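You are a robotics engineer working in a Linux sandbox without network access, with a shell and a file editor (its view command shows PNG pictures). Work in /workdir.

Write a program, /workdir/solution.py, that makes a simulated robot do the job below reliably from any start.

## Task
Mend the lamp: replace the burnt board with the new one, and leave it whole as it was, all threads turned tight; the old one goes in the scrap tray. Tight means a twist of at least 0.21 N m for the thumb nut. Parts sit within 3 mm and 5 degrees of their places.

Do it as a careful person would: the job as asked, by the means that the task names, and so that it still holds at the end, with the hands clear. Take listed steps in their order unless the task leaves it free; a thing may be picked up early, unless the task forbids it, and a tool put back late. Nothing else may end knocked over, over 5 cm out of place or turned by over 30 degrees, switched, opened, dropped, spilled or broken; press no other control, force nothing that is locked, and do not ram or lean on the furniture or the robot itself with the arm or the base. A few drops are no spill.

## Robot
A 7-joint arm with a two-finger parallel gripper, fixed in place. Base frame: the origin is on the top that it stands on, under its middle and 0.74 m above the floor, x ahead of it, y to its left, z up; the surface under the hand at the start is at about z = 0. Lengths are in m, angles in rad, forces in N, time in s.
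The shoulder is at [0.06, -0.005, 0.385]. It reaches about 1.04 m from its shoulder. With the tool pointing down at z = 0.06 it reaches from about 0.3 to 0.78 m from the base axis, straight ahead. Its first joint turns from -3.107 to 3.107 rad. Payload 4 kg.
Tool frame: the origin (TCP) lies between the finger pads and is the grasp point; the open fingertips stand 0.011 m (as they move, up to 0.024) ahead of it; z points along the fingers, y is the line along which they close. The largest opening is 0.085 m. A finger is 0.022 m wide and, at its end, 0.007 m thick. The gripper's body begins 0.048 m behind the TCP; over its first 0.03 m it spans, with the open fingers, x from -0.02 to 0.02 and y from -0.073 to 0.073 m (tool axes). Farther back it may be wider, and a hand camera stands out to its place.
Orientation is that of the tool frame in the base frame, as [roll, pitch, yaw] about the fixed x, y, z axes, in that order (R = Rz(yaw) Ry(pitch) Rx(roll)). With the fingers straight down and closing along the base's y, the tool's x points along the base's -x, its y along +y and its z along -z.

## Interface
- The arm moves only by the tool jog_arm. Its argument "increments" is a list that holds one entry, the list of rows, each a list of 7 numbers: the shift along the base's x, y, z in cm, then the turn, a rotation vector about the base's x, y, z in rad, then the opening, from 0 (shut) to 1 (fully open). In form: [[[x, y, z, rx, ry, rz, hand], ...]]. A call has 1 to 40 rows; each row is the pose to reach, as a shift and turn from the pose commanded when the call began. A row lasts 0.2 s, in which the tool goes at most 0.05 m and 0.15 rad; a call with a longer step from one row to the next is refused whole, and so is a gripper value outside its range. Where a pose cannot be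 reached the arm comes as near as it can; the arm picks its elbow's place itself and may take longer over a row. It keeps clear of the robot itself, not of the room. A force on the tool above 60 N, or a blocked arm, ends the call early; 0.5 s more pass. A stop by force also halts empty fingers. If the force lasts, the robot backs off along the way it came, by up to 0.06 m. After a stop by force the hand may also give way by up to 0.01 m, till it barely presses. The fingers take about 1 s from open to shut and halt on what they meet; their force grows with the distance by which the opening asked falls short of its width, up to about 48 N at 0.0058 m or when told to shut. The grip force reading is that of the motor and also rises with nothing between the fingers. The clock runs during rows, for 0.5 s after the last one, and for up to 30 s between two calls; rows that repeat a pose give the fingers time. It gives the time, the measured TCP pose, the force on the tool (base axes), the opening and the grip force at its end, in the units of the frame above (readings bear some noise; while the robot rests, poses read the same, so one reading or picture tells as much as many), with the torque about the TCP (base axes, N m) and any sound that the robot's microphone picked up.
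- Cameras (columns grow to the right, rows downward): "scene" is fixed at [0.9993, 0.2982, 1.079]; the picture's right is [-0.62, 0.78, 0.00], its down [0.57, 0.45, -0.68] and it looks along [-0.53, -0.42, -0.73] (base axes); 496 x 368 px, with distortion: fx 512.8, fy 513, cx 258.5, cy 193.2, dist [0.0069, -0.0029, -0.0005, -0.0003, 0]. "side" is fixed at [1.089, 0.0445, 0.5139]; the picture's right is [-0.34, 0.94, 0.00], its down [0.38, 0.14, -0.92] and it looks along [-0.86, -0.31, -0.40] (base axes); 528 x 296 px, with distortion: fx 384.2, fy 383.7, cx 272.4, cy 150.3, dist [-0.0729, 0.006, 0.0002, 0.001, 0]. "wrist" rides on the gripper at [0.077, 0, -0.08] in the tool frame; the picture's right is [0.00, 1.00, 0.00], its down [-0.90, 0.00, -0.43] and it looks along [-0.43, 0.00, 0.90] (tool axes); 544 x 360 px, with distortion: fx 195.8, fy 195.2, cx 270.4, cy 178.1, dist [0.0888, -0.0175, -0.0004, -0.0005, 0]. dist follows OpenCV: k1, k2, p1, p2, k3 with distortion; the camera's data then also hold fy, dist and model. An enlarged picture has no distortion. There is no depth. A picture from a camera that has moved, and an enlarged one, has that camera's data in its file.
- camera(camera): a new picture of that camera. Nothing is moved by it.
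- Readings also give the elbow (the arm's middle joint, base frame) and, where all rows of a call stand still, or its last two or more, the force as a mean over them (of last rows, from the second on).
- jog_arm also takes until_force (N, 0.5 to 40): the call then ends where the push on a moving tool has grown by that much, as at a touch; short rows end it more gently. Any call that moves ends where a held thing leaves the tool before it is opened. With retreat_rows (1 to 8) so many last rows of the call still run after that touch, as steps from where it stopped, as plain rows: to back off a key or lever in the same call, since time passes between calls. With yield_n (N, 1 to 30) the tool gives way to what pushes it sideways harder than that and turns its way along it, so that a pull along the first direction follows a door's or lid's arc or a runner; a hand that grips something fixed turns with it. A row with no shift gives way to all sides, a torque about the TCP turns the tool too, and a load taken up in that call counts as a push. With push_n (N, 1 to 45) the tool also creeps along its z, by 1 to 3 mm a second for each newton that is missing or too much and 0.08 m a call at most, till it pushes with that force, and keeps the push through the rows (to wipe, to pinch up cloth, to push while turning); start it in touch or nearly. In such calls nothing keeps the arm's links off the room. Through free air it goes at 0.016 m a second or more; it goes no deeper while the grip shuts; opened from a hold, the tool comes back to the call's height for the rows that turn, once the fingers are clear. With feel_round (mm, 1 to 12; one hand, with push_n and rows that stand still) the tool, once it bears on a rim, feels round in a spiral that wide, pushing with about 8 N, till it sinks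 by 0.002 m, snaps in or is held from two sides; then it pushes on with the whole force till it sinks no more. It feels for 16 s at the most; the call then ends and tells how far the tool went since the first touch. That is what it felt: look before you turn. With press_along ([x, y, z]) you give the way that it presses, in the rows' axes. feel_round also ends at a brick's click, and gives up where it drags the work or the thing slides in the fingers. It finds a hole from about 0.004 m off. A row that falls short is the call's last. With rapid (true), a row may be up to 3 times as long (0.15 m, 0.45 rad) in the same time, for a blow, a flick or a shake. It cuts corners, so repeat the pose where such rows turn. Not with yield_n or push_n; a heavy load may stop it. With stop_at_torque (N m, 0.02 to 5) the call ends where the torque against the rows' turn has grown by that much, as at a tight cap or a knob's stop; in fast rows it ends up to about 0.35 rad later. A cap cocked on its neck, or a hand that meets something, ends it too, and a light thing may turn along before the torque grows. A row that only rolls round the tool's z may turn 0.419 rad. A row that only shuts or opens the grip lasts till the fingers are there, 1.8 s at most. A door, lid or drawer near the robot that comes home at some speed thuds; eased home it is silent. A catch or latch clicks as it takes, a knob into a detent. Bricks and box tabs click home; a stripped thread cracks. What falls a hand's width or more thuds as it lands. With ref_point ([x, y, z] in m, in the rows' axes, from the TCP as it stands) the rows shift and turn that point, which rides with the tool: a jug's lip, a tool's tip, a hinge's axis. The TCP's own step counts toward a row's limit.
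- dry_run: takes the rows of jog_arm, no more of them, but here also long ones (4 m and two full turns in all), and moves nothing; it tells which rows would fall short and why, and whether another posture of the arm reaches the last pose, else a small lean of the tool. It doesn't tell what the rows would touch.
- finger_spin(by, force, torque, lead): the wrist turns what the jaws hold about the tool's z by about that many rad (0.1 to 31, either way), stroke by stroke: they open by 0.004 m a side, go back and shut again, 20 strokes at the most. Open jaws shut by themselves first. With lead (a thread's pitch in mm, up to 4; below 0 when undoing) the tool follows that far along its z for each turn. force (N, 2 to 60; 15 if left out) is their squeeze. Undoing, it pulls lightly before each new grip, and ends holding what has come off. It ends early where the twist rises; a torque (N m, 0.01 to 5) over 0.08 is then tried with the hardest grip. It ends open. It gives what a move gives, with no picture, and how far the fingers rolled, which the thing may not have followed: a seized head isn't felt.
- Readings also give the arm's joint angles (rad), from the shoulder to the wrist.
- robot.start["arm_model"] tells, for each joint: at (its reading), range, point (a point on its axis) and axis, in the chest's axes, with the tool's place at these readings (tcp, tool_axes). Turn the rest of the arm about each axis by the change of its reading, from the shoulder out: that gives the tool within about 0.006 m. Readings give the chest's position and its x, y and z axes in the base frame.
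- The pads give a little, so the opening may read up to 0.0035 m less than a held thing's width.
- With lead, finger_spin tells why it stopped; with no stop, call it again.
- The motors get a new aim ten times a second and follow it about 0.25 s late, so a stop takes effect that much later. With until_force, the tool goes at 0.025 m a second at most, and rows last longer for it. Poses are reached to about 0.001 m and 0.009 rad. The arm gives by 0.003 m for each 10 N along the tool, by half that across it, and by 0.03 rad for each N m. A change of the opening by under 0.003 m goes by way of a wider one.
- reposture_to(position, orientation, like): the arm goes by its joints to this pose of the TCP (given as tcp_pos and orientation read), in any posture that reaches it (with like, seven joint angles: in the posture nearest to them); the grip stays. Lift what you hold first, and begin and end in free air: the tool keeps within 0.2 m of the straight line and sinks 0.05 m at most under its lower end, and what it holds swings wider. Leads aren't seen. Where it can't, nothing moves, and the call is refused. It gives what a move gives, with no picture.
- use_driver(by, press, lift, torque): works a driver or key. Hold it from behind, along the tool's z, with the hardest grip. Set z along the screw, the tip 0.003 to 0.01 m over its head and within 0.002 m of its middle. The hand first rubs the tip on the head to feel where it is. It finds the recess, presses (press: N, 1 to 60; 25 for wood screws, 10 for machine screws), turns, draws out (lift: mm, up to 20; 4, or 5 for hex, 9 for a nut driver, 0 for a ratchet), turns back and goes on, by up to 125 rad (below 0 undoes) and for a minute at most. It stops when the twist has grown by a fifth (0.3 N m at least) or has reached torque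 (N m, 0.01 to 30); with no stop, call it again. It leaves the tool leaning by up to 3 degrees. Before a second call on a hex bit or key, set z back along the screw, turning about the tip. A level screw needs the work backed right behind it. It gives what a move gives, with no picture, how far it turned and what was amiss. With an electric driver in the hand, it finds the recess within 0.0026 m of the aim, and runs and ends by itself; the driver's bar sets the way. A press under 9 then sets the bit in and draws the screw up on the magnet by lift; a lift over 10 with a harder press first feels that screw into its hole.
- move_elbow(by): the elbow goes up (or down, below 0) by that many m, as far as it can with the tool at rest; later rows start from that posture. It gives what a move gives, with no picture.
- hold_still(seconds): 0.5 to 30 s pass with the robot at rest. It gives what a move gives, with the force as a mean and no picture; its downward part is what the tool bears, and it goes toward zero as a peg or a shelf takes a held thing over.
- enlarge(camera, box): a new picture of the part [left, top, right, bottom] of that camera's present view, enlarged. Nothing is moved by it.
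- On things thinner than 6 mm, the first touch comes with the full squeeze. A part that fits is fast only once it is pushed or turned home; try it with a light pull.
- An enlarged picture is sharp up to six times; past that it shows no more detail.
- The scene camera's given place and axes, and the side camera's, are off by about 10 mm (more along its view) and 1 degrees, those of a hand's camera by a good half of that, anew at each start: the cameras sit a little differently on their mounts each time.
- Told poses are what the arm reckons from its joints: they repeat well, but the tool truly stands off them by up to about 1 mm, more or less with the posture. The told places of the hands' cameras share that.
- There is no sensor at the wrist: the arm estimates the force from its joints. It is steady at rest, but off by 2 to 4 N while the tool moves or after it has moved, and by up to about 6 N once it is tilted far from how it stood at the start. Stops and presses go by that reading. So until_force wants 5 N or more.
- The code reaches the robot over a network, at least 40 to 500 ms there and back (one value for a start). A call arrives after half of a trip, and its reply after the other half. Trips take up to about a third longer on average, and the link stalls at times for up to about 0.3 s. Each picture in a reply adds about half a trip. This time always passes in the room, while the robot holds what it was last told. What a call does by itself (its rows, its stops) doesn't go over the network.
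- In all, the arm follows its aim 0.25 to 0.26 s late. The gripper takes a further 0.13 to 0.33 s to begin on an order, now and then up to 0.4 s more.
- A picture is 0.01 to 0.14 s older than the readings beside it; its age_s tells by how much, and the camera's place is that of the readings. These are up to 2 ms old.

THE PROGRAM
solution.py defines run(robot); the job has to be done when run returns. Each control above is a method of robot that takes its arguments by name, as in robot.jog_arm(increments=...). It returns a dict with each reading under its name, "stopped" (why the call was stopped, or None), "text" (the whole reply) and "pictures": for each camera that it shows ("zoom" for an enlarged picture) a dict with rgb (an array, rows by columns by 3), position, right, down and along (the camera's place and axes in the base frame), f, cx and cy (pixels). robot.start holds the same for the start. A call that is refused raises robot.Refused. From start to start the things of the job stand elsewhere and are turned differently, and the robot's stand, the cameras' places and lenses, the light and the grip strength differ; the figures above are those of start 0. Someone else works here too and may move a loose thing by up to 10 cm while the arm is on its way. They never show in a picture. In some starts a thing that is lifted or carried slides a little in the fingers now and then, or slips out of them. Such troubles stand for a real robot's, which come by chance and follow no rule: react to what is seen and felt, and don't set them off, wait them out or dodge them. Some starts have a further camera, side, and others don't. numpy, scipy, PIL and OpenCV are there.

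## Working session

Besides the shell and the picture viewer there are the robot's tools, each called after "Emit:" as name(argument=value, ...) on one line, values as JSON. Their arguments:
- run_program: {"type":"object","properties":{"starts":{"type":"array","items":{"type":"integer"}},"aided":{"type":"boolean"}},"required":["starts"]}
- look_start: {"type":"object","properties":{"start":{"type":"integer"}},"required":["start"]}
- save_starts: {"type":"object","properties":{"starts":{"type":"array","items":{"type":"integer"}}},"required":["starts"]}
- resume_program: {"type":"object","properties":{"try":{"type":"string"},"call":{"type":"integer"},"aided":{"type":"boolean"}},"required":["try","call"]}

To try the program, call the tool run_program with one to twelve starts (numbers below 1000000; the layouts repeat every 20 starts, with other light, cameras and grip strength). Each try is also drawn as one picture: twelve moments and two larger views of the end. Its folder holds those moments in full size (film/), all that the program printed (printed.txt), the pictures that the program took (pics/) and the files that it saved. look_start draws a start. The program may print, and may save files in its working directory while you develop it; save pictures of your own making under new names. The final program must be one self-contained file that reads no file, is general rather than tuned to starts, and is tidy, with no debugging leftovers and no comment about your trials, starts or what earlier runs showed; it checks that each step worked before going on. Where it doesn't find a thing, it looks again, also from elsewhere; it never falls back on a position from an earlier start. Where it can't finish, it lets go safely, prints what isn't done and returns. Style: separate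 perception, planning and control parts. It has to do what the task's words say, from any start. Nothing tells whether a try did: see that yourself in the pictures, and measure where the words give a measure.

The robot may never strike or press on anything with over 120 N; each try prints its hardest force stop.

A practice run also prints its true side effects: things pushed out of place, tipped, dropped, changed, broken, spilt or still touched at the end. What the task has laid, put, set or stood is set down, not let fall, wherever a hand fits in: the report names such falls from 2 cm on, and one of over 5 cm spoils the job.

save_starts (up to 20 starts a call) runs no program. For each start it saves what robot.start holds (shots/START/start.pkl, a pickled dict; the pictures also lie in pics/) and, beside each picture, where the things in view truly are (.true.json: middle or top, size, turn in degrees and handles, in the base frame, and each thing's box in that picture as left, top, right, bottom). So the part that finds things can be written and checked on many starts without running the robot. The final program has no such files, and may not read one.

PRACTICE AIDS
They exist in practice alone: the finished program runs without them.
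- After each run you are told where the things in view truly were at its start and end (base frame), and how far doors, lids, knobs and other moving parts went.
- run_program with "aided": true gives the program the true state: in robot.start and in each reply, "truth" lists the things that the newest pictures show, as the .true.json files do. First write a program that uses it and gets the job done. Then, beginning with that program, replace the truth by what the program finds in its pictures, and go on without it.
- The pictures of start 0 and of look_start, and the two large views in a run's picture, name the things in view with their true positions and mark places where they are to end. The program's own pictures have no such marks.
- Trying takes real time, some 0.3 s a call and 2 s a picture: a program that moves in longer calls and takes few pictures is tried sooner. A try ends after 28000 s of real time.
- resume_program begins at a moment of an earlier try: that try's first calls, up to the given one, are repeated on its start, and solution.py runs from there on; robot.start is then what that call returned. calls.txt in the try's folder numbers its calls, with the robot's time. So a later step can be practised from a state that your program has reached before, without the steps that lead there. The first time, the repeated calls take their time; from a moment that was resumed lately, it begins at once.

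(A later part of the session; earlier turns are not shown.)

```bash
cd /workdir && cat src/40_planning.py
```

```text
# ======================================================================================
# Planning: reach, grasps, goals and routes
# ======================================================================================

SHOULDER = np.array([0.06, 0.0, 0.385])
UPPER_ARM, FOREARM, HAND_LENGTH = 0.4208, 0.3143, 0.3095
TIP_GAP = 2.5 * MM
SAFE_HEIGHT = 0.38
TIPPING = turn(X * 50 * DEG)
LEANS = np.array([0, -10, 10, -20, 20, -30, 30, 38, 45, 52, 60]) * DEG


def azimuth(point):
    return bearing(np.asarray(point) - SHOULDER)


def radius(point):
    return np.linalg.norm(np.asarray(point)[..., :2] - SHOULDER[:2], axis=-1)


def posture(tool):
    """The joint angles that reach a tool pose with the elbow up, or None if there are none."""
    wrist = tool[:3, 3] - HAND_LENGTH * tool[:3, 2] - SHOULDER
    span, out = np.linalg.norm(wrist), np.linalg.norm(wrist[:2])
    if not 0.243 < span < 0.722 or out < 0.15:
        return None
    bend = np.arccos((span ** 2 - UPPER_ARM ** 2 - FOREARM ** 2) / (2 * UPPER_ARM * FOREARM))
    lift = np.arctan2(out, wrist[2]) - np.arctan2(FOREARM * np.sin(bend), UPPER_ARM + FOREARM * np.cos(bend))
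    hand = (turn(Z * bearing(wrist)) @ turn(Y * (lift + bend))).T @ tool[:3, :3] @ np.diag([-1, -1, 1])
    sign = 1 if hand[0, 2] >= 0 else -1
    twist, pitch = np.arctan2(sign * hand[1, 2], sign * hand[0, 2]), sign * np.arccos(np.clip(hand[2, 2], -1, 1))
    roll = np.arctan2(hand[1, 0] - hand[0, 1], hand[0, 0] + hand[1, 1])
    if abs(pitch) > 1.9 or abs(roll) > 2.3:
        return None
    return [bearing(wrist), lift, 0.0, bend, -twist, pitch, wrap(twist - roll)]


def polar(tool):
    """A tool pose about the first joint: azimuth, radius, height, roll from outward, and tilt."""
    around = azimuth(tool[:3, 3])
    local = turn(-Z * around) @ tool[:3, :3]
    tilt = unit(np.cross(-Z, local[:, 2])) * angle_between(-Z, local[:, 2])
    return np.r_[around, radius(tool[:3, 3]), tool[2, 3], bearing(turn(-tilt) @ local[:, 0]), tilt]


def from_polar(values):
    around, out, z, roll = values[:4]
    rotation = turn(Z * around) @ turn(values[4:]) @ hand_pose((0, 0, 0), roll)[:3, :3]
    return pose(SHOULDER * (1, 1, 0) + out * heading(around) + z * Z, rotation)


def outward(yaw, point):
    """Of a line's two directions, the one that points away from the robot."""
    return yaw if np.cos(yaw - azimuth(point)) >= 0 else wrap(yaw + np.pi)


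def lying(thing):
    """A frame in the thing's middle, x along it and z up as it lies, with its width and half height."""
    axes, half = thing.pose[:3, :3], thing.shape.half
    if thing.shape.round and abs(axes[2, 2]) < 0.7:
        along = axes[:, 2]
        up, width, drop = unit(Z - along * along[2]), 2 * half[0], half[0]
    else:
        along, top = axes[:, 0], 2 if abs(axes[2, 2]) >= abs(axes[2, 1]) else 1
        up, width, drop = axes[:, top] * np.sign(axes[2, top]), 2 * half[3 - top], half[top]
    return pose(thing.pose[:3, 3], np.column_stack([along, np.cross(up, along), up])), width, drop


def attitude_of(thing):
    """How a thing is turned, apart from its heading and from any leaning."""
    return lying(thing)[0][:3, :3].T @ thing.pose[:3, :3]


def grasps(thing):
    """Ways to take a thing across its width, as (cost, tool pose); a plain one from above is cheapest."""
    frame, width, drop = lying(thing)
    reach, yaws, raises = fingertip_reach(width), (0, np.pi), [0.0]
    offsets = [x for x in np.arange(-5, 6) * 0.015 if abs(x) <= max(thing.shape.half[0] - 0.019, 0)]
    if thing.shape.round and abs(thing.pose[2, 2]) >= 0.7:
        yaws = np.arange(12) * np.pi / 6
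    elif thing.shape.round:
        frame = frame @ pose(X * (thing.shape.half[2] + NUT_NECK) / 2)
    if drop > 0.015 or not rests_on_bench(thing.shape, thing.pose) and frame[2, 2] < np.cos(3 * DEG):
        raises += [3 * MM, max(2 * drop - 0.02, min(6 * MM, 2 * drop - 7 * MM))]
    for yaw, offset, lean, higher in itertools.product(yaws, offsets, LEANS, raises):
        height = TIP_GAP + higher - drop + reach * np.cos(lean) + 0.011 * abs(np.sin(lean))
        along = offset - (reach - 6 * MM) * np.sin(lean)
        yield 12 * abs(offset) + abs(lean) + 20 * higher, frame @ hand_pose(heading(yaw) * along + height * Z, yaw, lean)


def way_out(tool):
    """The direction nearest to straight up in which open fingers leave a thing without touching it."""
    return unit(Z - tool[:3, 1] * tool[2, 1])


def push_points(thing):
    """Places along a thing's lower edges to push it at, as (point, direction, cost)."""
    frame, width, drop = lying(thing)
    half_length = thing.shape.half[0]
    offsets = [x for x in (0, 0.02, -0.02, 0.04, -0.04) if abs(x) < half_length]
    for side in (-1, 1):
        spots = [((x, side * width / 2, -drop), Y, 8 * abs(x)) for x in offsets] + [((side * half_length, 0, -drop), X, 0.3)]
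        for point, axis, cost in spots:
            yield np.maximum(apply(frame, point), (-np.inf, -np.inf, 0)), unit(-side * frame[:3, :3] @ axis * (1, 1, 0)), cost


def push_stances(point):
    """Poses of the shut hand with its fingertips just over the bench at a point, the handiest first."""
    stances, around = [], azimuth(point)
    tilts = [np.zeros(3)] + [heading(around + k * np.pi / 4) * a * DEG for k in range(8) for a in (15, 25, 35, 45, 52)]
    for tilt, swing in itertools.product(tilts, (0, 0.6, -0.6, 1.2, -1.2)):
        tool = turned(hand_pose(point, around + swing), tilt) @ pose(-fingertip_reach(0.0) * Z)
        stances.append(shifted(tool, Z * (4 * MM + np.abs(tool[2, :2]) @ (0.011, 0.008))))
    return sorted(stances, key=effort)


def effort(tool):
    """What a tool pose asks of the arm: its tilt, its roll, and how far the wrist has to go round towards the mast."""
    wrist = tool[:3, 3] - HAND_LENGTH * tool[:3, 2]
    return 0.4 * (1 + tool[2, 2]) + abs(tool[2, 1]) + 0.1 * abs(polar(tool)[3]) + max(azimuth(wrist) - 1.6, 0)


def overhead(tool):
    """An easy pose high above the bench and clear of the mast, near a tool pose."""
    around, out = polar(tool)[:2]
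    return from_polar([min(around, 1.0), np.clip(out, 0.42, 0.6), SAFE_HEIGHT, 0, 0, 0, 0])


class Planner:
    """Holds what is known of the workplace and finds room in it."""

    def __init__(self):
        self.terrain, self.lamp, self.things = Terrain(), None, []

    def solids(self, without=None):
        base = [] if self.lamp is None else [apply(self.lamp, solid) for solid in BASE_SOLIDS]
        return STAND_SOLIDS + base + [s for t in self.others(without) for s in t.solids()]

    def others(self, thing):
        return [other for other in self.things if other is not thing and not other.lost]

    def elsewhere(self, thing, centre, reach, mapped=True):
        """A test for positions round a centre and on the bench that no other thing of the same colour accounts for."""
        near_bench = ndimage.maximum_filter(self.terrain.bench, 2 * int((thing.shape.half[1] + 0.02) / Terrain.CELL) + 1)

        def allowed(positions):
            free = np.linalg.norm(positions[:, :2] - centre[:2], axis=1) < reach
            free &= self.terrain.at(near_bench, positions) | (not mapped)
            for other in self.others(thing):
                if other.shape.tint == thing.shape.tint:
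                    free &= np.linalg.norm(positions - other.pose[:3, 3], axis=1) > 0.017
            return free

        return allowed

    def lamp_solids(self, without):
        """The lamp as it stands: its base and whatever is on it."""
        base = [apply(self.lamp, solid) for solid in BASE_SOLIDS]
        return base + [s for t in self.others(without) if t.pose[2, 3] > BASE_HALF[2] for s in t.solids()]

    def could_rest(self, thing, place):
        """Whether a thing at this place would touch something and sink into nothing."""
        points = apply(place, box_points(-thing.shape.half, thing.shape.half, 0.008) if not thing.shape.round else
                       np.concatenate([thing.shape.corners, np.zeros((1, 3))]))
        bodies = [(self.lamp, solid) for solid in BASE_SOLIDS[:2]]
        for other in self.others(thing):
            bodies += [(other.pose, solid) for solid in (other.shape.solids if other.shape is TRAY else [other.shape.corners])]
        gap = min(points[:, 2].min(), *(box_distance(apply(inverse(p), points), solid).min() for p, solid in bodies))
        to_studs = min(box_distance(apply(inverse(self.lamp), points), solid).min() for solid in BASE_SOLIDS[2:])
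        return gap > -4 * MM and min(gap, to_studs) < 6 * MM

    def surface(self, without=None):
        return self.terrain.surface(self.solids(without))

    def headroom(self, surface, points):
        return (points[..., 2] - self.terrain.at(surface, points)).min(-1)

    def fits(self, tool, opening, surface, margin=1 * MM):
        """Whether the hand reaches this pose from a little above and meets nothing there."""
        return (self.headroom(surface, apply(tool, hand_points(opening))) > margin
                and posture(tool) is not None and posture(shifted(tool, 0.04 * Z)) is not None)

    def opening_for(self, tool, width, surface):
        """The widest approach opening that has room, or None."""
        openings = (min(width + play, FULL_OPENING) for play in (0.022, 0.012))
        return next((opening for opening in openings if self.fits(tool, opening, surface)), None)

    def viewpoint(self, target, yaw, away):
        """A free pose that points at the target from about that far, with the wrist bent."""
        surface = ndimage.maximum_filter(self.surface(), 5)
        sideways = np.cross(heading(azimuth(target)), Z)
        for extra, lean in itertools.product(np.arange(9) * 0.04, np.array([0, -10, 10, -20, 20, -30, 30, 40, 50]) * DEG):
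            rotation = turn(sideways * lean) @ hand_pose((0, 0, 0), yaw)[:3, :3]
            tool = pose(target - (away + extra) * rotation[:, 2], rotation)
            if self.fits(tool, FULL_OPENING, surface, 0.015) and abs(posture(tool)[5]) > 0.55:
                return tool
        raise Trouble("there is no place to look from")

    def laying(self, thing, grip, goals, surface, limit=np.inf):
        """The cheapest goal at which a thing held at grip (tool frame) can be let go, as (cost, goal)."""
        best, release = (limit, None), lying(thing)[1] + 0.012
        for cost, goal in goals:
            if cost >= best[0]:
                break
            tool = goal @ inverse(grip)
            if tool[2, 2] < -np.cos(66 * DEG):
                cost += effort(tool)
                if cost < best[0] and self.fits(tool, release, surface, -1.5 * MM):
                    best = cost, goal
        return best

    def taking(self, thing, goals, limit=np.inf):
        """The cheapest grasp within the cost limit that also serves one of the goals.

        Returns (tool pose, opening), or None.
        """
        surface, width = self.surface(thing), lying(thing)[1]
        options = sorted(((cost + 0.5 * effort(tool), tool) for cost, tool in grasps(thing) if cost <= limit),
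                         key=lambda option: option[0])
        best, best_cost = None, np.inf
        for cost, tool in options:
            opening = cost < best_cost and self.opening_for(tool, width, surface)
            if opening:
                rest, goal = self.laying(thing, inverse(tool) @ thing.pose, goals, surface, best_cost - cost)
                if goal is not None:
                    best, best_cost = (tool, opening), cost + rest
        return best

    def seat_goals(self, thing):
        """The seat, turned in each way that the part fits it; none for a part that is not upright."""
        if thing.pose[2, 2] < np.cos(30 * DEG):
            return []
        turns = np.arange(12) * np.pi / 6 if thing.shape.round else (0, np.pi)
        costs = [0.0 if thing.shape.round or thing.shape.face or not angle else 1.0 for angle in turns]
        return [(cost, turned(thing.seat, Z * angle)) for cost, angle in zip(costs, turns)]

    def tray_goals(self, thing, tray):
        level = TRAY_FLOOR - tray.shape.half[2] + lying(thing)[2]
        goals = [(10 * np.hypot(x, y), tray.pose @ flat_pose(x, y, level, yaw) @ pose(rotation=attitude_of(thing)))
                 for x, y, yaw in itertools.product((0, -0.01, 0.01), (0, -0.008, 0.008), (0, np.pi))]
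        return sorted(goals, key=lambda goal: goal[0])

    def free_spots(self, thing, count):
        """Places on the bench near the lamp, in easy reach and away from its edge, as (cost, upright pose)."""
        terrain, shape = self.terrain, thing.shape
        reserved = [s for t in self.things if t is not thing and t.spot is not None for s in t.solids(t.spot)]
        surface = terrain.surface(self.solids(thing) + reserved)
        room = ndimage.distance_transform_edt(terrain.bench & (surface == 0)) * terrain.CELL
        brink = ndimage.distance_transform_edt(terrain.bench | (terrain.height > 0)) * terrain.CELL
        turns = (0,) if shape.round else np.arange(-2, 4) * np.pi / 6
        spots = box_points((-0.42, -0.3, shape.half[2]), (0.42, 0.3, shape.half[2]), 0.015)
        places = np.tile(np.eye(4), (len(turns), len(spots), 1, 1))
        places[..., :3, :3] = np.array([turn(Z * angle) for angle in turns])[:, None]
        places[..., :3, 3] = spots
        places = self.lamp @ places.reshape(-1, 4, 4)
        outline, centres = apply_all(places, border_points(*shape.half[:2], 0.02)), places[:, :3, 3]
        space = np.minimum(terrain.at(room, outline).min(1), terrain.at(room, centres))
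        home, low_things = thing.seat[:3, 3], (surface > 0) & (surface < 0.035)
        crossed = np.mean([terrain.at(low_things, outline + s * (home - centres)[:, None]) for s in (0.25, 0.5)], (0, 2))
        costs = (2 * np.linalg.norm(centres - home, axis=1) + 0.1 * np.abs(np.repeat(turns, len(spots))) + 0.5 * crossed
                 + 6 * np.maximum(0.055 - space, 0) + 3 * np.maximum(np.abs(radius(centres) - 0.5) - 0.12, 0)
                 + 4 * np.maximum((0.12 if shape.round else 0.06) - terrain.at(brink, outline).min(1), 0))
        wide, opening = ndimage.maximum_filter(surface, 5), min(shape.size[1] + 0.022, FULL_OPENING)

        def handy(i):
            plain = hand_pose((*centres[i, :2], 0.027), outward(bearing(places[i, :3, 0]), centres[i]))
            return space[i] >= 0.032 and 0.31 < radius(centres[i]) < 0.7 and self.fits(plain, opening, wide)

        return [(costs[i], places[i]) for i in itertools.islice(filter(handy, np.argsort(costs)), count)]

    def parking_goals(self, thing, attitudes=(UPRIGHT,), count=60):
        """Poses in which to lay a thing on the bench, as (cost, pose), the cheapest first."""
        turns = np.arange(-3, 3) * np.pi / 3 if thing.shape.round else (0, np.pi)
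        return [(cost, at_height(spot, resting_height(thing.shape, attitude)) @ pose(rotation=turn(Z * angle) @ attitude))
                for cost, spot in self.free_spots(thing, count) for angle in turns for attitude in attitudes]

    def staging_goals(self, thing):
        """Lists of goals for a thing that no grasp takes straight to its goal: upright, nearer upright, or as it lies."""
        yield self.parking_goals(thing)
        if thing.shape.round and thing.pose[2, 2] < -0.7:
            yield self.parking_goals(thing, [ON_SIDE @ turn(Z * spin) for spin in np.arange(4) * np.pi / 2])
        if not thing.shape.round and lying(thing)[1] < thing.shape.size[1]:
            yield self.parking_goals(thing, [TIPPING, TIPPING.T])
        if thing.pose[2, 2] < 0.7:
            surface, goals = self.surface(thing), self.parking_goals(thing, [attitude_of(thing)], 800)
            yield list(itertools.islice(((cost, goal) for cost, goal in goals if not thing.on_its_face()
                                         or self.end_grasp(Thing(thing.name, thing.shape, goal), surface)), 24))

    def end_grasp(self, thing, surface):
        """A grasp at one end of a bar that leans far towards its middle, as (tool pose, opening), or None."""
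        for _, tool in sorted(grasps(thing), key=lambda option: -option[0]):
            slant, along = (inverse(thing.pose) @ tool)[0, 2:]
            if abs(along) > thing.shape.half[0] - 0.022 and -slant * np.sign(along) > np.sin(50 * DEG):
                opening = self.opening_for(tool, thing.shape.size[1], surface)
                if opening:
                    return tool, opening
        return None

    def somersault(self, thing, grip):
        """Tool poses that stand a bar, held by one end, on its other end and lower it upright onto the bench.

        The bar swivels between the pads on the way. Returns the poses and where it ends up, or None.
        """
        surface, half = self.surface(thing), thing.shape.half
        tip, opening = fingertip_reach(2 * half[1]), 2 * half[1] + 0.013
        pad = apply(inverse(grip), box_points((-0.011, 0, tip - 0.037), (0.011, 0, tip), 2 * MM))
        swivel = pad[np.argsort(box_distance(pad, thing.shape.corners * (1, 9, 1)))[:50]].mean(0)
        far = -np.sign(swivel[0])
        for _, goal in self.parking_goals(thing, count=800):
            heel, axis = apply(goal, half * (far, 0, -1)), far * goal[:3, 1]
            steep = (turned(goal, axis * 77 * DEG, heel) @ inverse(grip))[:3, :3]
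            poses = []
            for share in np.linspace(1, 0, 13):
                rotation = turn(axis * 26 * DEG * share) @ steep
                at = apply(turned(goal, axis * 77 * DEG * (1 - share), heel), swivel) - 0.01 * share * far * goal[:3, 0]
                tool = pose(at - rotation @ apply(grip, swivel), rotation)
                tool = shifted(tool, Z * max(4 * MM - apply(tool, hand_points(2 * half[1]))[:, 2].min(), 0))
                if not self.fits(tool, opening, surface):
                    break
                poses.insert(0, tool)
            else:
                return poses, goal
        return None

    def awkwardness(self, thing, surface):
        """The cost of the handiest grasp that has room, or more if there is none."""
        options = sorted(grasps(thing), key=lambda option: option[0])
        cost = next((cost for cost, tool in options if self.opening_for(tool, lying(thing)[1], surface)), 2.0)
        return cost + abs(radius(thing.pose[:3, 3]) - 0.5)

    def nudge(self, thing):
        """A push with shut fingers that slides a thing to where it is easier to take.

        Returns the tool's poses at the start and the end and where the thing should then be, or None.
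        """
        surface, others, pushes = self.surface(), self.surface(thing), []
        present, (frame, _, drop) = self.awkwardness(thing, others), lying(thing)
        settled = flat_pose(*frame[:2, 3], drop, bearing(frame[:3, 0])) @ pose(rotation=attitude_of(thing))
        for (contact, direction, cost), travel in itertools.product(push_points(thing), (0.04, 0.07)):
            outcome = Thing(thing.name, thing.shape, shifted(settled, travel * direction))
            swept = np.concatenate([apply(shifted(thing.pose, share * travel * direction), thing.shape.body) for share in (0.5, 1)])
            if self.headroom(others, swept) > -4 * MM and self.terrain.at(self.terrain.bench, swept).mean() > 0.8:
                gain = present - self.awkwardness(outcome, others)
                if gain > 0.02:
                    pushes.append((cost - gain, contact, direction, travel, outcome.pose))
        for _, contact, direction, travel, outcome in sorted(pushes, key=lambda push: push[0]):
            for stance, gap in itertools.product(push_stances(contact), np.arange(2, 8) * 0.008):
                start = shifted(stance, -gap * direction)
                end = shifted(stance, (travel - 0.01) * direction)
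                if self.fits(start, 0.0, surface) and self.fits(end, 0.0, others):
                    return start, end, outcome
        return None

    def route(self, start, end, body, carried=None):
        """Waypoints round the first joint that keep the body's points (tool frame) over everything.

        A carried thing is kept low and over the bench.
        """
        surface = ndimage.maximum_filter(self.surface(carried), 7)
        first, last = polar(start), polar(end)
        count = 3 + int(distance(start, end) / 0.012 + np.abs(last - first)[3:].sum() / 0.1)
        shares, stride = np.linspace(0, 1, count)[:, None], 2 if carried else 3
        options = []
        for bulge in np.array([0, 1, -1, 2, -2, 3.5, -3.5]) * min(0.04, distance(start, end) / 5):
            steps = first + shares * (last - first)
            steps[:, 1] += bulge * np.sin(np.pi * shares[:, 0])
            if carried:
                steps[:, 2] = min(first[2], last[2])
            points = apply_all(np.array([from_polar(step) for step in steps]), body)
            needed = steps[:, 2] + (0.012 if carried else 0.014) - self.headroom(surface, points)
            steps[:, 2] = np.maximum(steps[:, 2], ndimage.maximum_filter1d(np.minimum(needed, SAFE_HEIGHT), 2 * stride + 1))
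            poses = [from_polar(step) for step in steps]
            cost = steps[:, 2].max() + steps[:, 2].mean() + 0.3 * abs(bulge) + np.mean([posture(p) is None for p in poses])
            cost += 3 * np.mean(needed > SAFE_HEIGHT)
            if carried:
                cost += 1 - self.terrain.at(self.terrain.bench, np.array(poses)[:, :3, 3]).mean()
            options.append((cost, poses))
        poses = min(options, key=lambda option: option[0])[1]
        return poses[:-1:stride] + poses[-1:]
```

```bash
cd /workdir && cat src/65_hands.py src/70_job.py
```

```text
# ======================================================================================
# Skills: taking, laying down and screwing
# ======================================================================================

class Workman(Scout):
    """Takes, carries, lays down and screws things, and checks each of these steps."""

    STROKE = 1.85

    def approach(self, thing, tool, opening):
        """Brings the open fingers round a thing, after a last look at it from just above."""
        arm, before = self.arm, lying(thing)[0]
        arm.set_opening(opening)
        self.go(shifted(tool, 0.035 * way_out(tool)))
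        sighting = self.confirm(thing, self.look())
        if sighting.quality < LIKELY:
            raise Trouble(f"the {thing.name} is no longer where it was")
        self.accept(thing, sighting)
        if not thing.handled and thing.seated() and not thing.shape.face:
            thing.seat = flat_pose(*thing.pose[:2, 3], thing.seat[2, 3], bearing(thing.pose[:3, 0]))
        thing.handled, after = True, lying(thing)[0]
        swing = wrap(2 * (bearing(after[:3, 0]) - bearing(before[:3, 0]))) / 2
        tool = shifted(turned(tool, Z * swing, before[:3, 3]), (after[:3, 3] - before[:3, 3]) * (1, 1, 0))
        arm.settle(shifted(tool, 0.03 * way_out(tool)), 1 * MM)
        if arm.follow([shifted(tool, 1 * MM * way_out(tool))], 0.025, until_force=9):
            raise Trouble(f"the fingers met something beside the {thing.name}")
        arm.settle(tool, 0.6 * MM)

    def close_on(self, thing):
        self.arm.set_opening(0.0)
        if abs(self.arm.width - lying(thing)[1] + 1 * MM) > 5 * MM:
            raise Trouble(f"the fingers did not close on the {thing.name}")

    def hold(self, thing):
        self.held, self.grip = thing, inverse(self.arm.tool) @ thing.pose
        self.grip[1, 3] = 0

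    def held_pose(self):
        return self.arm.tool @ self.grip

    def take(self, thing, tool, opening):
        """Grips a thing and lifts it free."""
        self.approach(thing, tool, opening)
        if thing.shape.round and thing.seated():
            self.unscrew(thing)
        else:
            self.close_on(thing)
            self.hold(thing)
        bottom = apply(self.held_pose(), thing.shape.corners)[:, 2].min()
        on_studs = bottom > PIN_TOP
        if self.arm.feel(Z * (max(STUD_TOP + 6 * MM - bottom, 4 * MM) if on_studs else 0.014), 16):
            raise Trouble(f"the {thing.name} is caught")
        self.check_grip()

    def check_grip(self):
        """Measures where the held thing sits in the fingers. Returns whether it could be seen."""
        thing, tool = self.held, self.arm.tool
        thing.pose = self.held_pose()
        if not self.arm.clamped():
            raise Trouble(f"the {thing.name} is gone from the fingers")
        sighting = find_in_hand(thing.shape, thing.pose, self.detail(thing.shape, thing.pose[:3, 3], self.look()), tool)
        if sighting.quality > LIKELY:
            thing.pose, self.grip = sighting.pose, inverse(tool) @ sighting.pose
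        return sighting.quality > LIKELY

    def let_go(self, place):
        """Opens the fingers and draws them out, leaving the held thing at this place."""
        self.arm.set_opening(min(self.arm.width + 0.013, FULL_OPENING))
        self.held.pose, self.held = place, None
        self.arm.shift(0.035 * way_out(self.arm.tool))

    def height_over(self, goal):
        return self.held_pose()[2, 3] - goal[2, 3]

    def lay(self, goals):
        """Carries the held thing to the best of the goals and sets it down there."""
        thing = self.held
        goal = self.plan.laying(thing, self.grip, goals, self.plan.surface(thing))[1]
        if goal is None:
            raise Trouble(f"the {thing.name} cannot be set down as it is held")
        if distance(goal, thing.seat) < 1 * MM:
            return self.insert(goal)
        self.go(shifted(goal, 0.014 * Z) @ inverse(self.grip))
        self.check_grip()
        self.arm.settle(shifted(goal, 0.012 * Z) @ inverse(self.grip), 2.5 * MM)
        if not self.arm.feel(-0.022 * Z) or self.height_over(goal) > 8 * MM:
            self.plan.terrain.block(apply(goal, thing.shape.corners), 0.02)
            raise Trouble(f"the {thing.name} did not come down where it should")
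        self.let_go(goal)

    def insert(self, seat):
        """Threads the held part onto its studs or pins, and lowers it into its seat."""
        arm, thing = self.arm, self.held
        hover = (PIN_TOP if thing.shape.face else STUD_TOP) + 6 * MM + thing.shape.half[2] - seat[2, 3]
        stop = THREAD_TURNS * THREAD_PITCH if thing.shape.round else 0

        def lowered(force):
            if self.height_over(seat) > stop + 2 * MM:
                arm.feel(-Z * (self.height_over(seat) - stop + 3 * MM), force)
            return self.height_over(seat) <= stop + 2 * MM

        for attempt in range(4):
            self.go(shifted(seat, Z * hover) @ inverse(self.grip))
            if not self.check_grip() and attempt:
                break
            arm.settle(shifted(seat, Z * hover) @ inverse(self.grip))
            if not lowered(6):
                arm.feel_round(3 * MM)
            if lowered(8):
                return self.let_go(shifted(seat, Z * stop))
            if arm.feel(Z * (hover - self.height_over(seat)), 12):
                return self.let_go(self.held_pose())
        raise Trouble(f"the {thing.name} does not go into its seat")

    def recover(self):
        """Leaves the hand empty and clear after a step that went wrong."""
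        arm, thing = self.arm, self.held
        with contextlib.suppress(Trouble):
            if thing and arm.clamped() and not arm.feel(0.02 * Z, 16):
                self.lay(self.plan.parking_goals(thing, [attitude_of(thing)]))
        if self.held:
            with contextlib.suppress(Trouble):
                if arm.clamped():
                    arm.feel(-Z * arm.tool[2, 3])
            thing.pose, thing.lost, self.held = self.held_pose(), True, None
        with contextlib.suppress(Trouble):
            if arm.clamped():
                arm.set_opening(min(arm.width + 0.013, FULL_OPENING))
            arm.shift(0.05 * way_out(arm.tool), 0.05)

    def nudge(self, thing):
        """Slides a thing with shut fingers to where it is easier to take."""
        push = self.plan.nudge(thing)
        if push is None:
            thing.lost = True
            raise Trouble(f"the {thing.name} lies where the hand cannot get at it")
        start, end, outcome = push
        self.arm.set_opening(0.0)
        self.go(shifted(start, 0.03 * Z))
        if not self.arm.follow([start], 0.025, until_force=9):
            self.arm.follow([end], 0.025, until_force=20)
            self.arm.shift(-3 * MM * unit(end[:3, 3] - start[:3, 3]))
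            thing.pose, thing.lost = outcome, True
        self.arm.shift(0.04 * Z)

    def turn_over(self, thing, tool, opening):
        """Takes a bar that lies on its face by one end and lays it down upright."""
        self.take(thing, tool, opening)
        plan = self.plan.somersault(thing, self.grip)
        if plan is None:
            raise Trouble(f"there is no room to turn the {thing.name} over")
        poses, goal = plan
        self.go(shifted(poses[0], 0.012 * Z))
        self.arm.feel(-0.02 * Z)
        self.arm.follow(poses[1:], 0.025, until_force=30)
        self.let_go(goal)
        thing.lost = True

    def advance(self, thing, goals, limit):
        """Moves a thing to one of the goals, or else makes that easier for the next time."""
        def carry(targets, most=np.inf):
            grasp = targets and self.plan.taking(thing, targets, most)
            if grasp:
                self.take(thing, *grasp)
                self.lay(targets)
            return bool(grasp)

        if not carry(goals, limit):
            grasp = thing.on_its_face() and self.plan.end_grasp(thing, self.plan.surface(thing))
            if grasp:
                self.turn_over(thing, *grasp)
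            elif not any(map(carry, self.plan.staging_goals(thing))):
                self.nudge(thing)

    def bring(self, thing, goals, arrived, limit=np.inf):
        """Moves a thing to one of goals() till it is seen to have arrived(); limit caps the cost of the last grasp."""
        for _ in range(12):
            try:
                self.locate(thing)
                if arrived():
                    return
                self.advance(thing, goals(), limit)
            except Trouble as trouble:
                print(f"Trying again: {trouble}.")
                self.recover()
        raise GiveUp(f"the {thing.name} could not be put where it belongs")

    def regrip(self, nut, swing):
        """Lets go of a nut on its stud and takes it again, the hand swung that far from outward.

        Returns the moment that the open hand read, as the zero for a measurement.
        """
        arm, centre = self.arm, nut.pose[:3, 3]
        height = TIP_GAP + 0.5 * MM - nut.shape.half[2] + fingertip_reach(nut.shape.size[0])
        arm.set_opening(0.037)
        arm.roll(swing - polar(arm.tool)[3], step=0.4)
        arm.settle(hand_pose(centre + Z * height, azimuth(centre) + swing), 0.8 * MM)
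        zero = arm.moment[2]
        self.close_on(nut)
        return zero

    def stroke(self, nut, way, **options):
        """Turns a nut by one stroke, up (way 1) or down (-1) its thread. Returns whether a stop ended it."""
        self.regrip(nut, -way * self.STROKE)
        before, room = polar(self.arm.tool)[3], min(nut.seat[2, 3] - nut.pose[2, 3], 0)
        stopped = self.arm.roll(2 * way * self.STROKE, max(way * self.STROKE / np.pi * THREAD_PITCH, room), **options)
        nut.pose = shifted(nut.pose, Z * max((polar(self.arm.tool)[3] - before) / (2 * np.pi) * THREAD_PITCH, room))
        return stopped

    def unscrew(self, nut):
        """Turns a nut till a light pull finds it free, and ends holding it."""
        for _ in range(3 * THREAD_TURNS):
            self.stroke(nut, 1)
            if nut.pose[2, 3] - nut.seat[2, 3] > (THREAD_TURNS - 0.8) * THREAD_PITCH:
                self.hold(nut)
                if not self.arm.feel(7 * MM * Z):
                    return
                self.held = None
                self.arm.settle(nut.pose @ inverse(self.grip), 1.5 * MM)
        raise Trouble(f"the {nut.name} does not come off")

    def reach_for(self, nut):
        grasp = self.plan.taking(nut, [(0, nut.pose)])
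        if grasp is None:
            raise Trouble(f"there is no room round the {nut.name}")
        self.approach(nut, *grasp)

    def leave_nut(self):
        self.arm.set_opening(0.04)
        self.arm.shift(0.035 * Z)

    def run_down(self, nut, turns):
        """Turns a nut part of the way down its thread."""
        self.reach_for(nut)
        for _ in range(int(turns * np.pi / self.STROKE)):
            if self.stroke(nut, -1, step=0.25, stop_at_torque=1.5 * TIGHT_TORQUE):
                break
        self.leave_nut()

    def strain(self, nut, wanted):
        """Turns a nut on in small steps till it stands the wanted twist. Returns the last twist measured."""
        zero, twist = self.regrip(nut, 0.3), 0.0
        for _ in range(14):
            twist = self.arm.strain(-0.04) - zero
            if twist >= wanted:
                break
        return twist

    def tighten(self, nut, nearly_home):
        """Screws a nut down and returns the twist that it stood."""
        self.reach_for(nut)
        wanted = 1.8 * TIGHT_TORQUE
        for _ in range(3 * THREAD_TURNS):
            if nearly_home:
                twist = self.strain(nut, wanted)
                if twist >= wanted:
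                    self.leave_nut()
                    return twist
                if twist > 0.5 * TIGHT_TORQUE:
                    wanted = max(0.9 * wanted, 1.3 * TIGHT_TORQUE)
            stopped = self.stroke(nut, -1, step=0.25, stop_at_torque=1.5 * TIGHT_TORQUE)
            nearly_home = stopped or nut.pose[2, 3] < nut.seat[2, 3] + 0.01 * MM
        raise Trouble(f"the {nut.name} does not come tight")


# ======================================================================================
# The job
# ======================================================================================

class LampJob:
    """The repair, step by step."""

    def __init__(self, robot):
        self.start, self.man = robot.start, Workman(robot)
        self.plan, self.survey = self.man.plan, []
        self.nuts = [Thing(name, NUT) for name in ("first thumb nut", "second thumb nut")]
        self.covers = [Thing("shield", SHIELD), Thing("window", WINDOW), Thing("reflector", REFLECTOR)]
        self.burnt, self.new = Thing("burnt board", BURNT_BOARD), Thing("new board", NEW_BOARD)
        self.tray = Thing("scrap tray", TRAY)
        self.plan.things = [*self.covers, *self.nuts, self.burnt, self.new, self.tray]

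    def steps(self):
        """The steps as (what is to be done, action). The nuts are tightened in turn, so that the parts stay level."""
        first, second = self.nuts
        yield "find the lamp", self.find_lamp
        yield "find the new board and the scrap tray", self.find_the_rest
        for thing in self.nuts + self.covers:
            yield f"take off the {thing.name}", functools.partial(self.take_off, thing)
        yield "put the burnt board in the scrap tray", self.scrap
        for thing in [self.new] + self.covers[::-1]:
            yield f"fit the {thing.name}", functools.partial(self.fit, thing)
        yield f"screw on the {first.name}", functools.partial(self.screw_on, first)
        yield f"screw the {second.name} tight", functools.partial(self.fasten, second)
        yield f"screw the {first.name} tight", functools.partial(self.fasten, first)
        yield f"check that the {second.name} is still tight", functools.partial(self.fasten, second)
        yield "check that the lamp is whole", self.inspect

    def lamp_hints(self):
        """Where the lamp may be: by the pictures at the start, by new ones, and lastly all round the front."""
        cameras = self.man.cameras
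        views = [cameras.wrist_view(picture, self.man.arm.width) if name == "wrist" else View(picture)
                 for name, picture in self.start["pictures"].items()]
        for _ in range(2):
            hints = [hint for view in views for hint in search(SHIELD, [view], SEAT_HEIGHT[SHIELD], count=1)]
            yield from (place[:3, 3] for place, score in sorted(hints, key=lambda hint: -hint[1]) if score > 0.45)
            views = cameras.room()
        yield from (SHOULDER + 0.42 * heading(angle) for angle in (0, 0.6, -0.6))

    def survey_lamp(self, hint):
        """Looks for the lamp from above a hint and then from all round it. Returns what calibrate does, or None."""
        man, arm = self.man, self.man.arm
        arm.reposture(from_polar([azimuth(hint), np.clip(radius(hint), 0.3, 0.6), SAFE_HEIGHT, 0, 0, 0, 0]))
        self.survey = [man.look()]
        for place, score in search(SHIELD, self.survey, SEAT_HEIGHT[SHIELD], count=1):
            if score > 0.5 and examine(SHIELD, place, self.survey, LEVEL).quality > 0.3:
                centre = place[:3, 3]
                along, out = outward(bearing(place[:3, 0]), centre), azimuth(centre)
                for z, yaw in zip((SAFE_HEIGHT, 0.18, 0.16, 0.18, SAFE_HEIGHT), (out + 1.5, out + 1.5, along, out - 1.5, out - 1.5)):
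                    arm.follow([hand_pose((*centre[:2], z), yaw)], 0.2)
                    self.survey.append(man.look())
                return calibrate(self.survey, flat_pose(*centre[:2], 0, along))
        return None

    def find_lamp(self):
        """Finds the lamp, and calibrates the wrist camera and maps the bench from views round it."""
        man, arm = self.man, self.man.arm
        arm.shift(Z * max(SAFE_HEIGHT + 0.02 - arm.tool[2, 3], 0), 0.15)
        result = next((found for found in map(self.survey_lamp, self.lamp_hints()) if found and found[2] > SURE), None)
        if result is None:
            raise GiveUp("the lamp is nowhere to be seen")
        self.plan.lamp, man.cameras.mount_error, _ = result
        man.cameras.tone = np.median([view.tone for view in self.survey], axis=0)
        for view in self.survey:
            view.pose = view.told @ man.cameras.mount_error
            self.plan.terrain.carve(view)
        self.plan.terrain.explain(apply(self.plan.lamp, np.concatenate(BASE_SOLIDS)))
        for thing, x in zip([*self.covers, self.burnt, self.new, *self.nuts], (0, 0, 0, 0, 0, STUD_X, -STUD_X)):
            thing.seat = self.plan.lamp @ pose((x, 0, SEAT_HEIGHT[thing.shape]))
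            if thing is not self.new:
                thing.pose, thing.lost = thing.seat, False

    def find_the_rest(self):
        """Finds the tray and the new board before anything is taken apart, and sets parking spots aside."""
        for thing in (self.tray, self.new):
            allowed = self.plan.elsewhere(thing, self.plan.lamp[:3, 3], 0.8)
            for sighting in self.man.sightings(thing, self.survey, allowed)[:1]:
                if sighting.quality > 0.3:
                    thing.pose, thing.lost = sighting.pose, False
            self.persist(functools.partial(self.man.locate, thing))
        for thing in self.covers + self.nuts:
            spots = self.plan.free_spots(thing, 1)
            if not spots:
                raise GiveUp(f"there is no room to lay the {thing.name} down")
            thing.spot = spots[0][1]

    def persist(self, action):
        """Runs an action, and again after a trouble."""
        for _ in range(3):
            try:
                return action()
            except Trouble as trouble:
                print(f"Trying again: {trouble}.")
                self.man.recover()
        return action()

    def take_off(self, thing):
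        self.man.bring(thing, lambda: self.plan.parking_goals(thing), lambda: thing.pose[2, 3] < 0.04)
        thing.spot = None

    def scrap(self):
        def in_tray():
            corners = apply(inverse(self.tray.pose), self.burnt.solids()[0])
            return np.all(np.abs(corners[:, :2]) < TRAY.half[:2]) and corners[:, 2].mean() < TRAY.half[2]

        for _ in range(3):
            self.persist(functools.partial(self.man.locate, self.tray))
            if in_tray():
                return
            self.man.bring(self.burnt, lambda: self.plan.tray_goals(self.burnt, self.tray), in_tray)
        raise GiveUp("the burnt board does not stay in the tray")

    def fit(self, thing):
        self.man.bring(thing, lambda: self.plan.seat_goals(thing), thing.seated, limit=0.4)

    def screw_on(self, nut):
        def action():
            self.fit(nut)
            self.man.run_down(nut, THREAD_TURNS - 1.2)

        self.persist(action)

    def fasten(self, nut):
        def home():
            return nut.seated() and nut.pose[2, 3] < nut.seat[2, 3] + 2 * MM

        def action():
            self.fit(nut)
            twist = self.man.tighten(nut, home())
            self.man.locate(nut)
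            if not home():
                raise Trouble(f"the {nut.name} stands proud")
            print(f"The {nut.name} stands a twist of {twist:.2f} N m.")

        self.persist(action)

    def inspect(self):
        shield = self.covers[0]
        self.persist(functools.partial(self.man.locate, shield))
        if not shield.seated():
            raise GiveUp("the shield does not sit right")

    def withdraw(self):
        """Leaves the hand empty and clear of everything."""
        arm = self.man.arm
        if self.man.held or arm.clamped():
            self.man.recover()
        with contextlib.suppress(Trouble):
            arm.shift(Z * max(0.28 - arm.tool[2, 3], 0), 0.1)


def run(robot):
    job = LampJob(robot)
    steps = list(job.steps())
    for number, (_, action) in enumerate(steps):
        try:
            action()
        except (Trouble, GiveUp) as reason:
            job.withdraw()
            print(f"Stopped, because {reason}. Not done: {'; '.join(name for name, _ in steps[number:])}.")
            return
    job.withdraw()
    print("The lamp is mended and the burnt board is in the scrap tray.")
```

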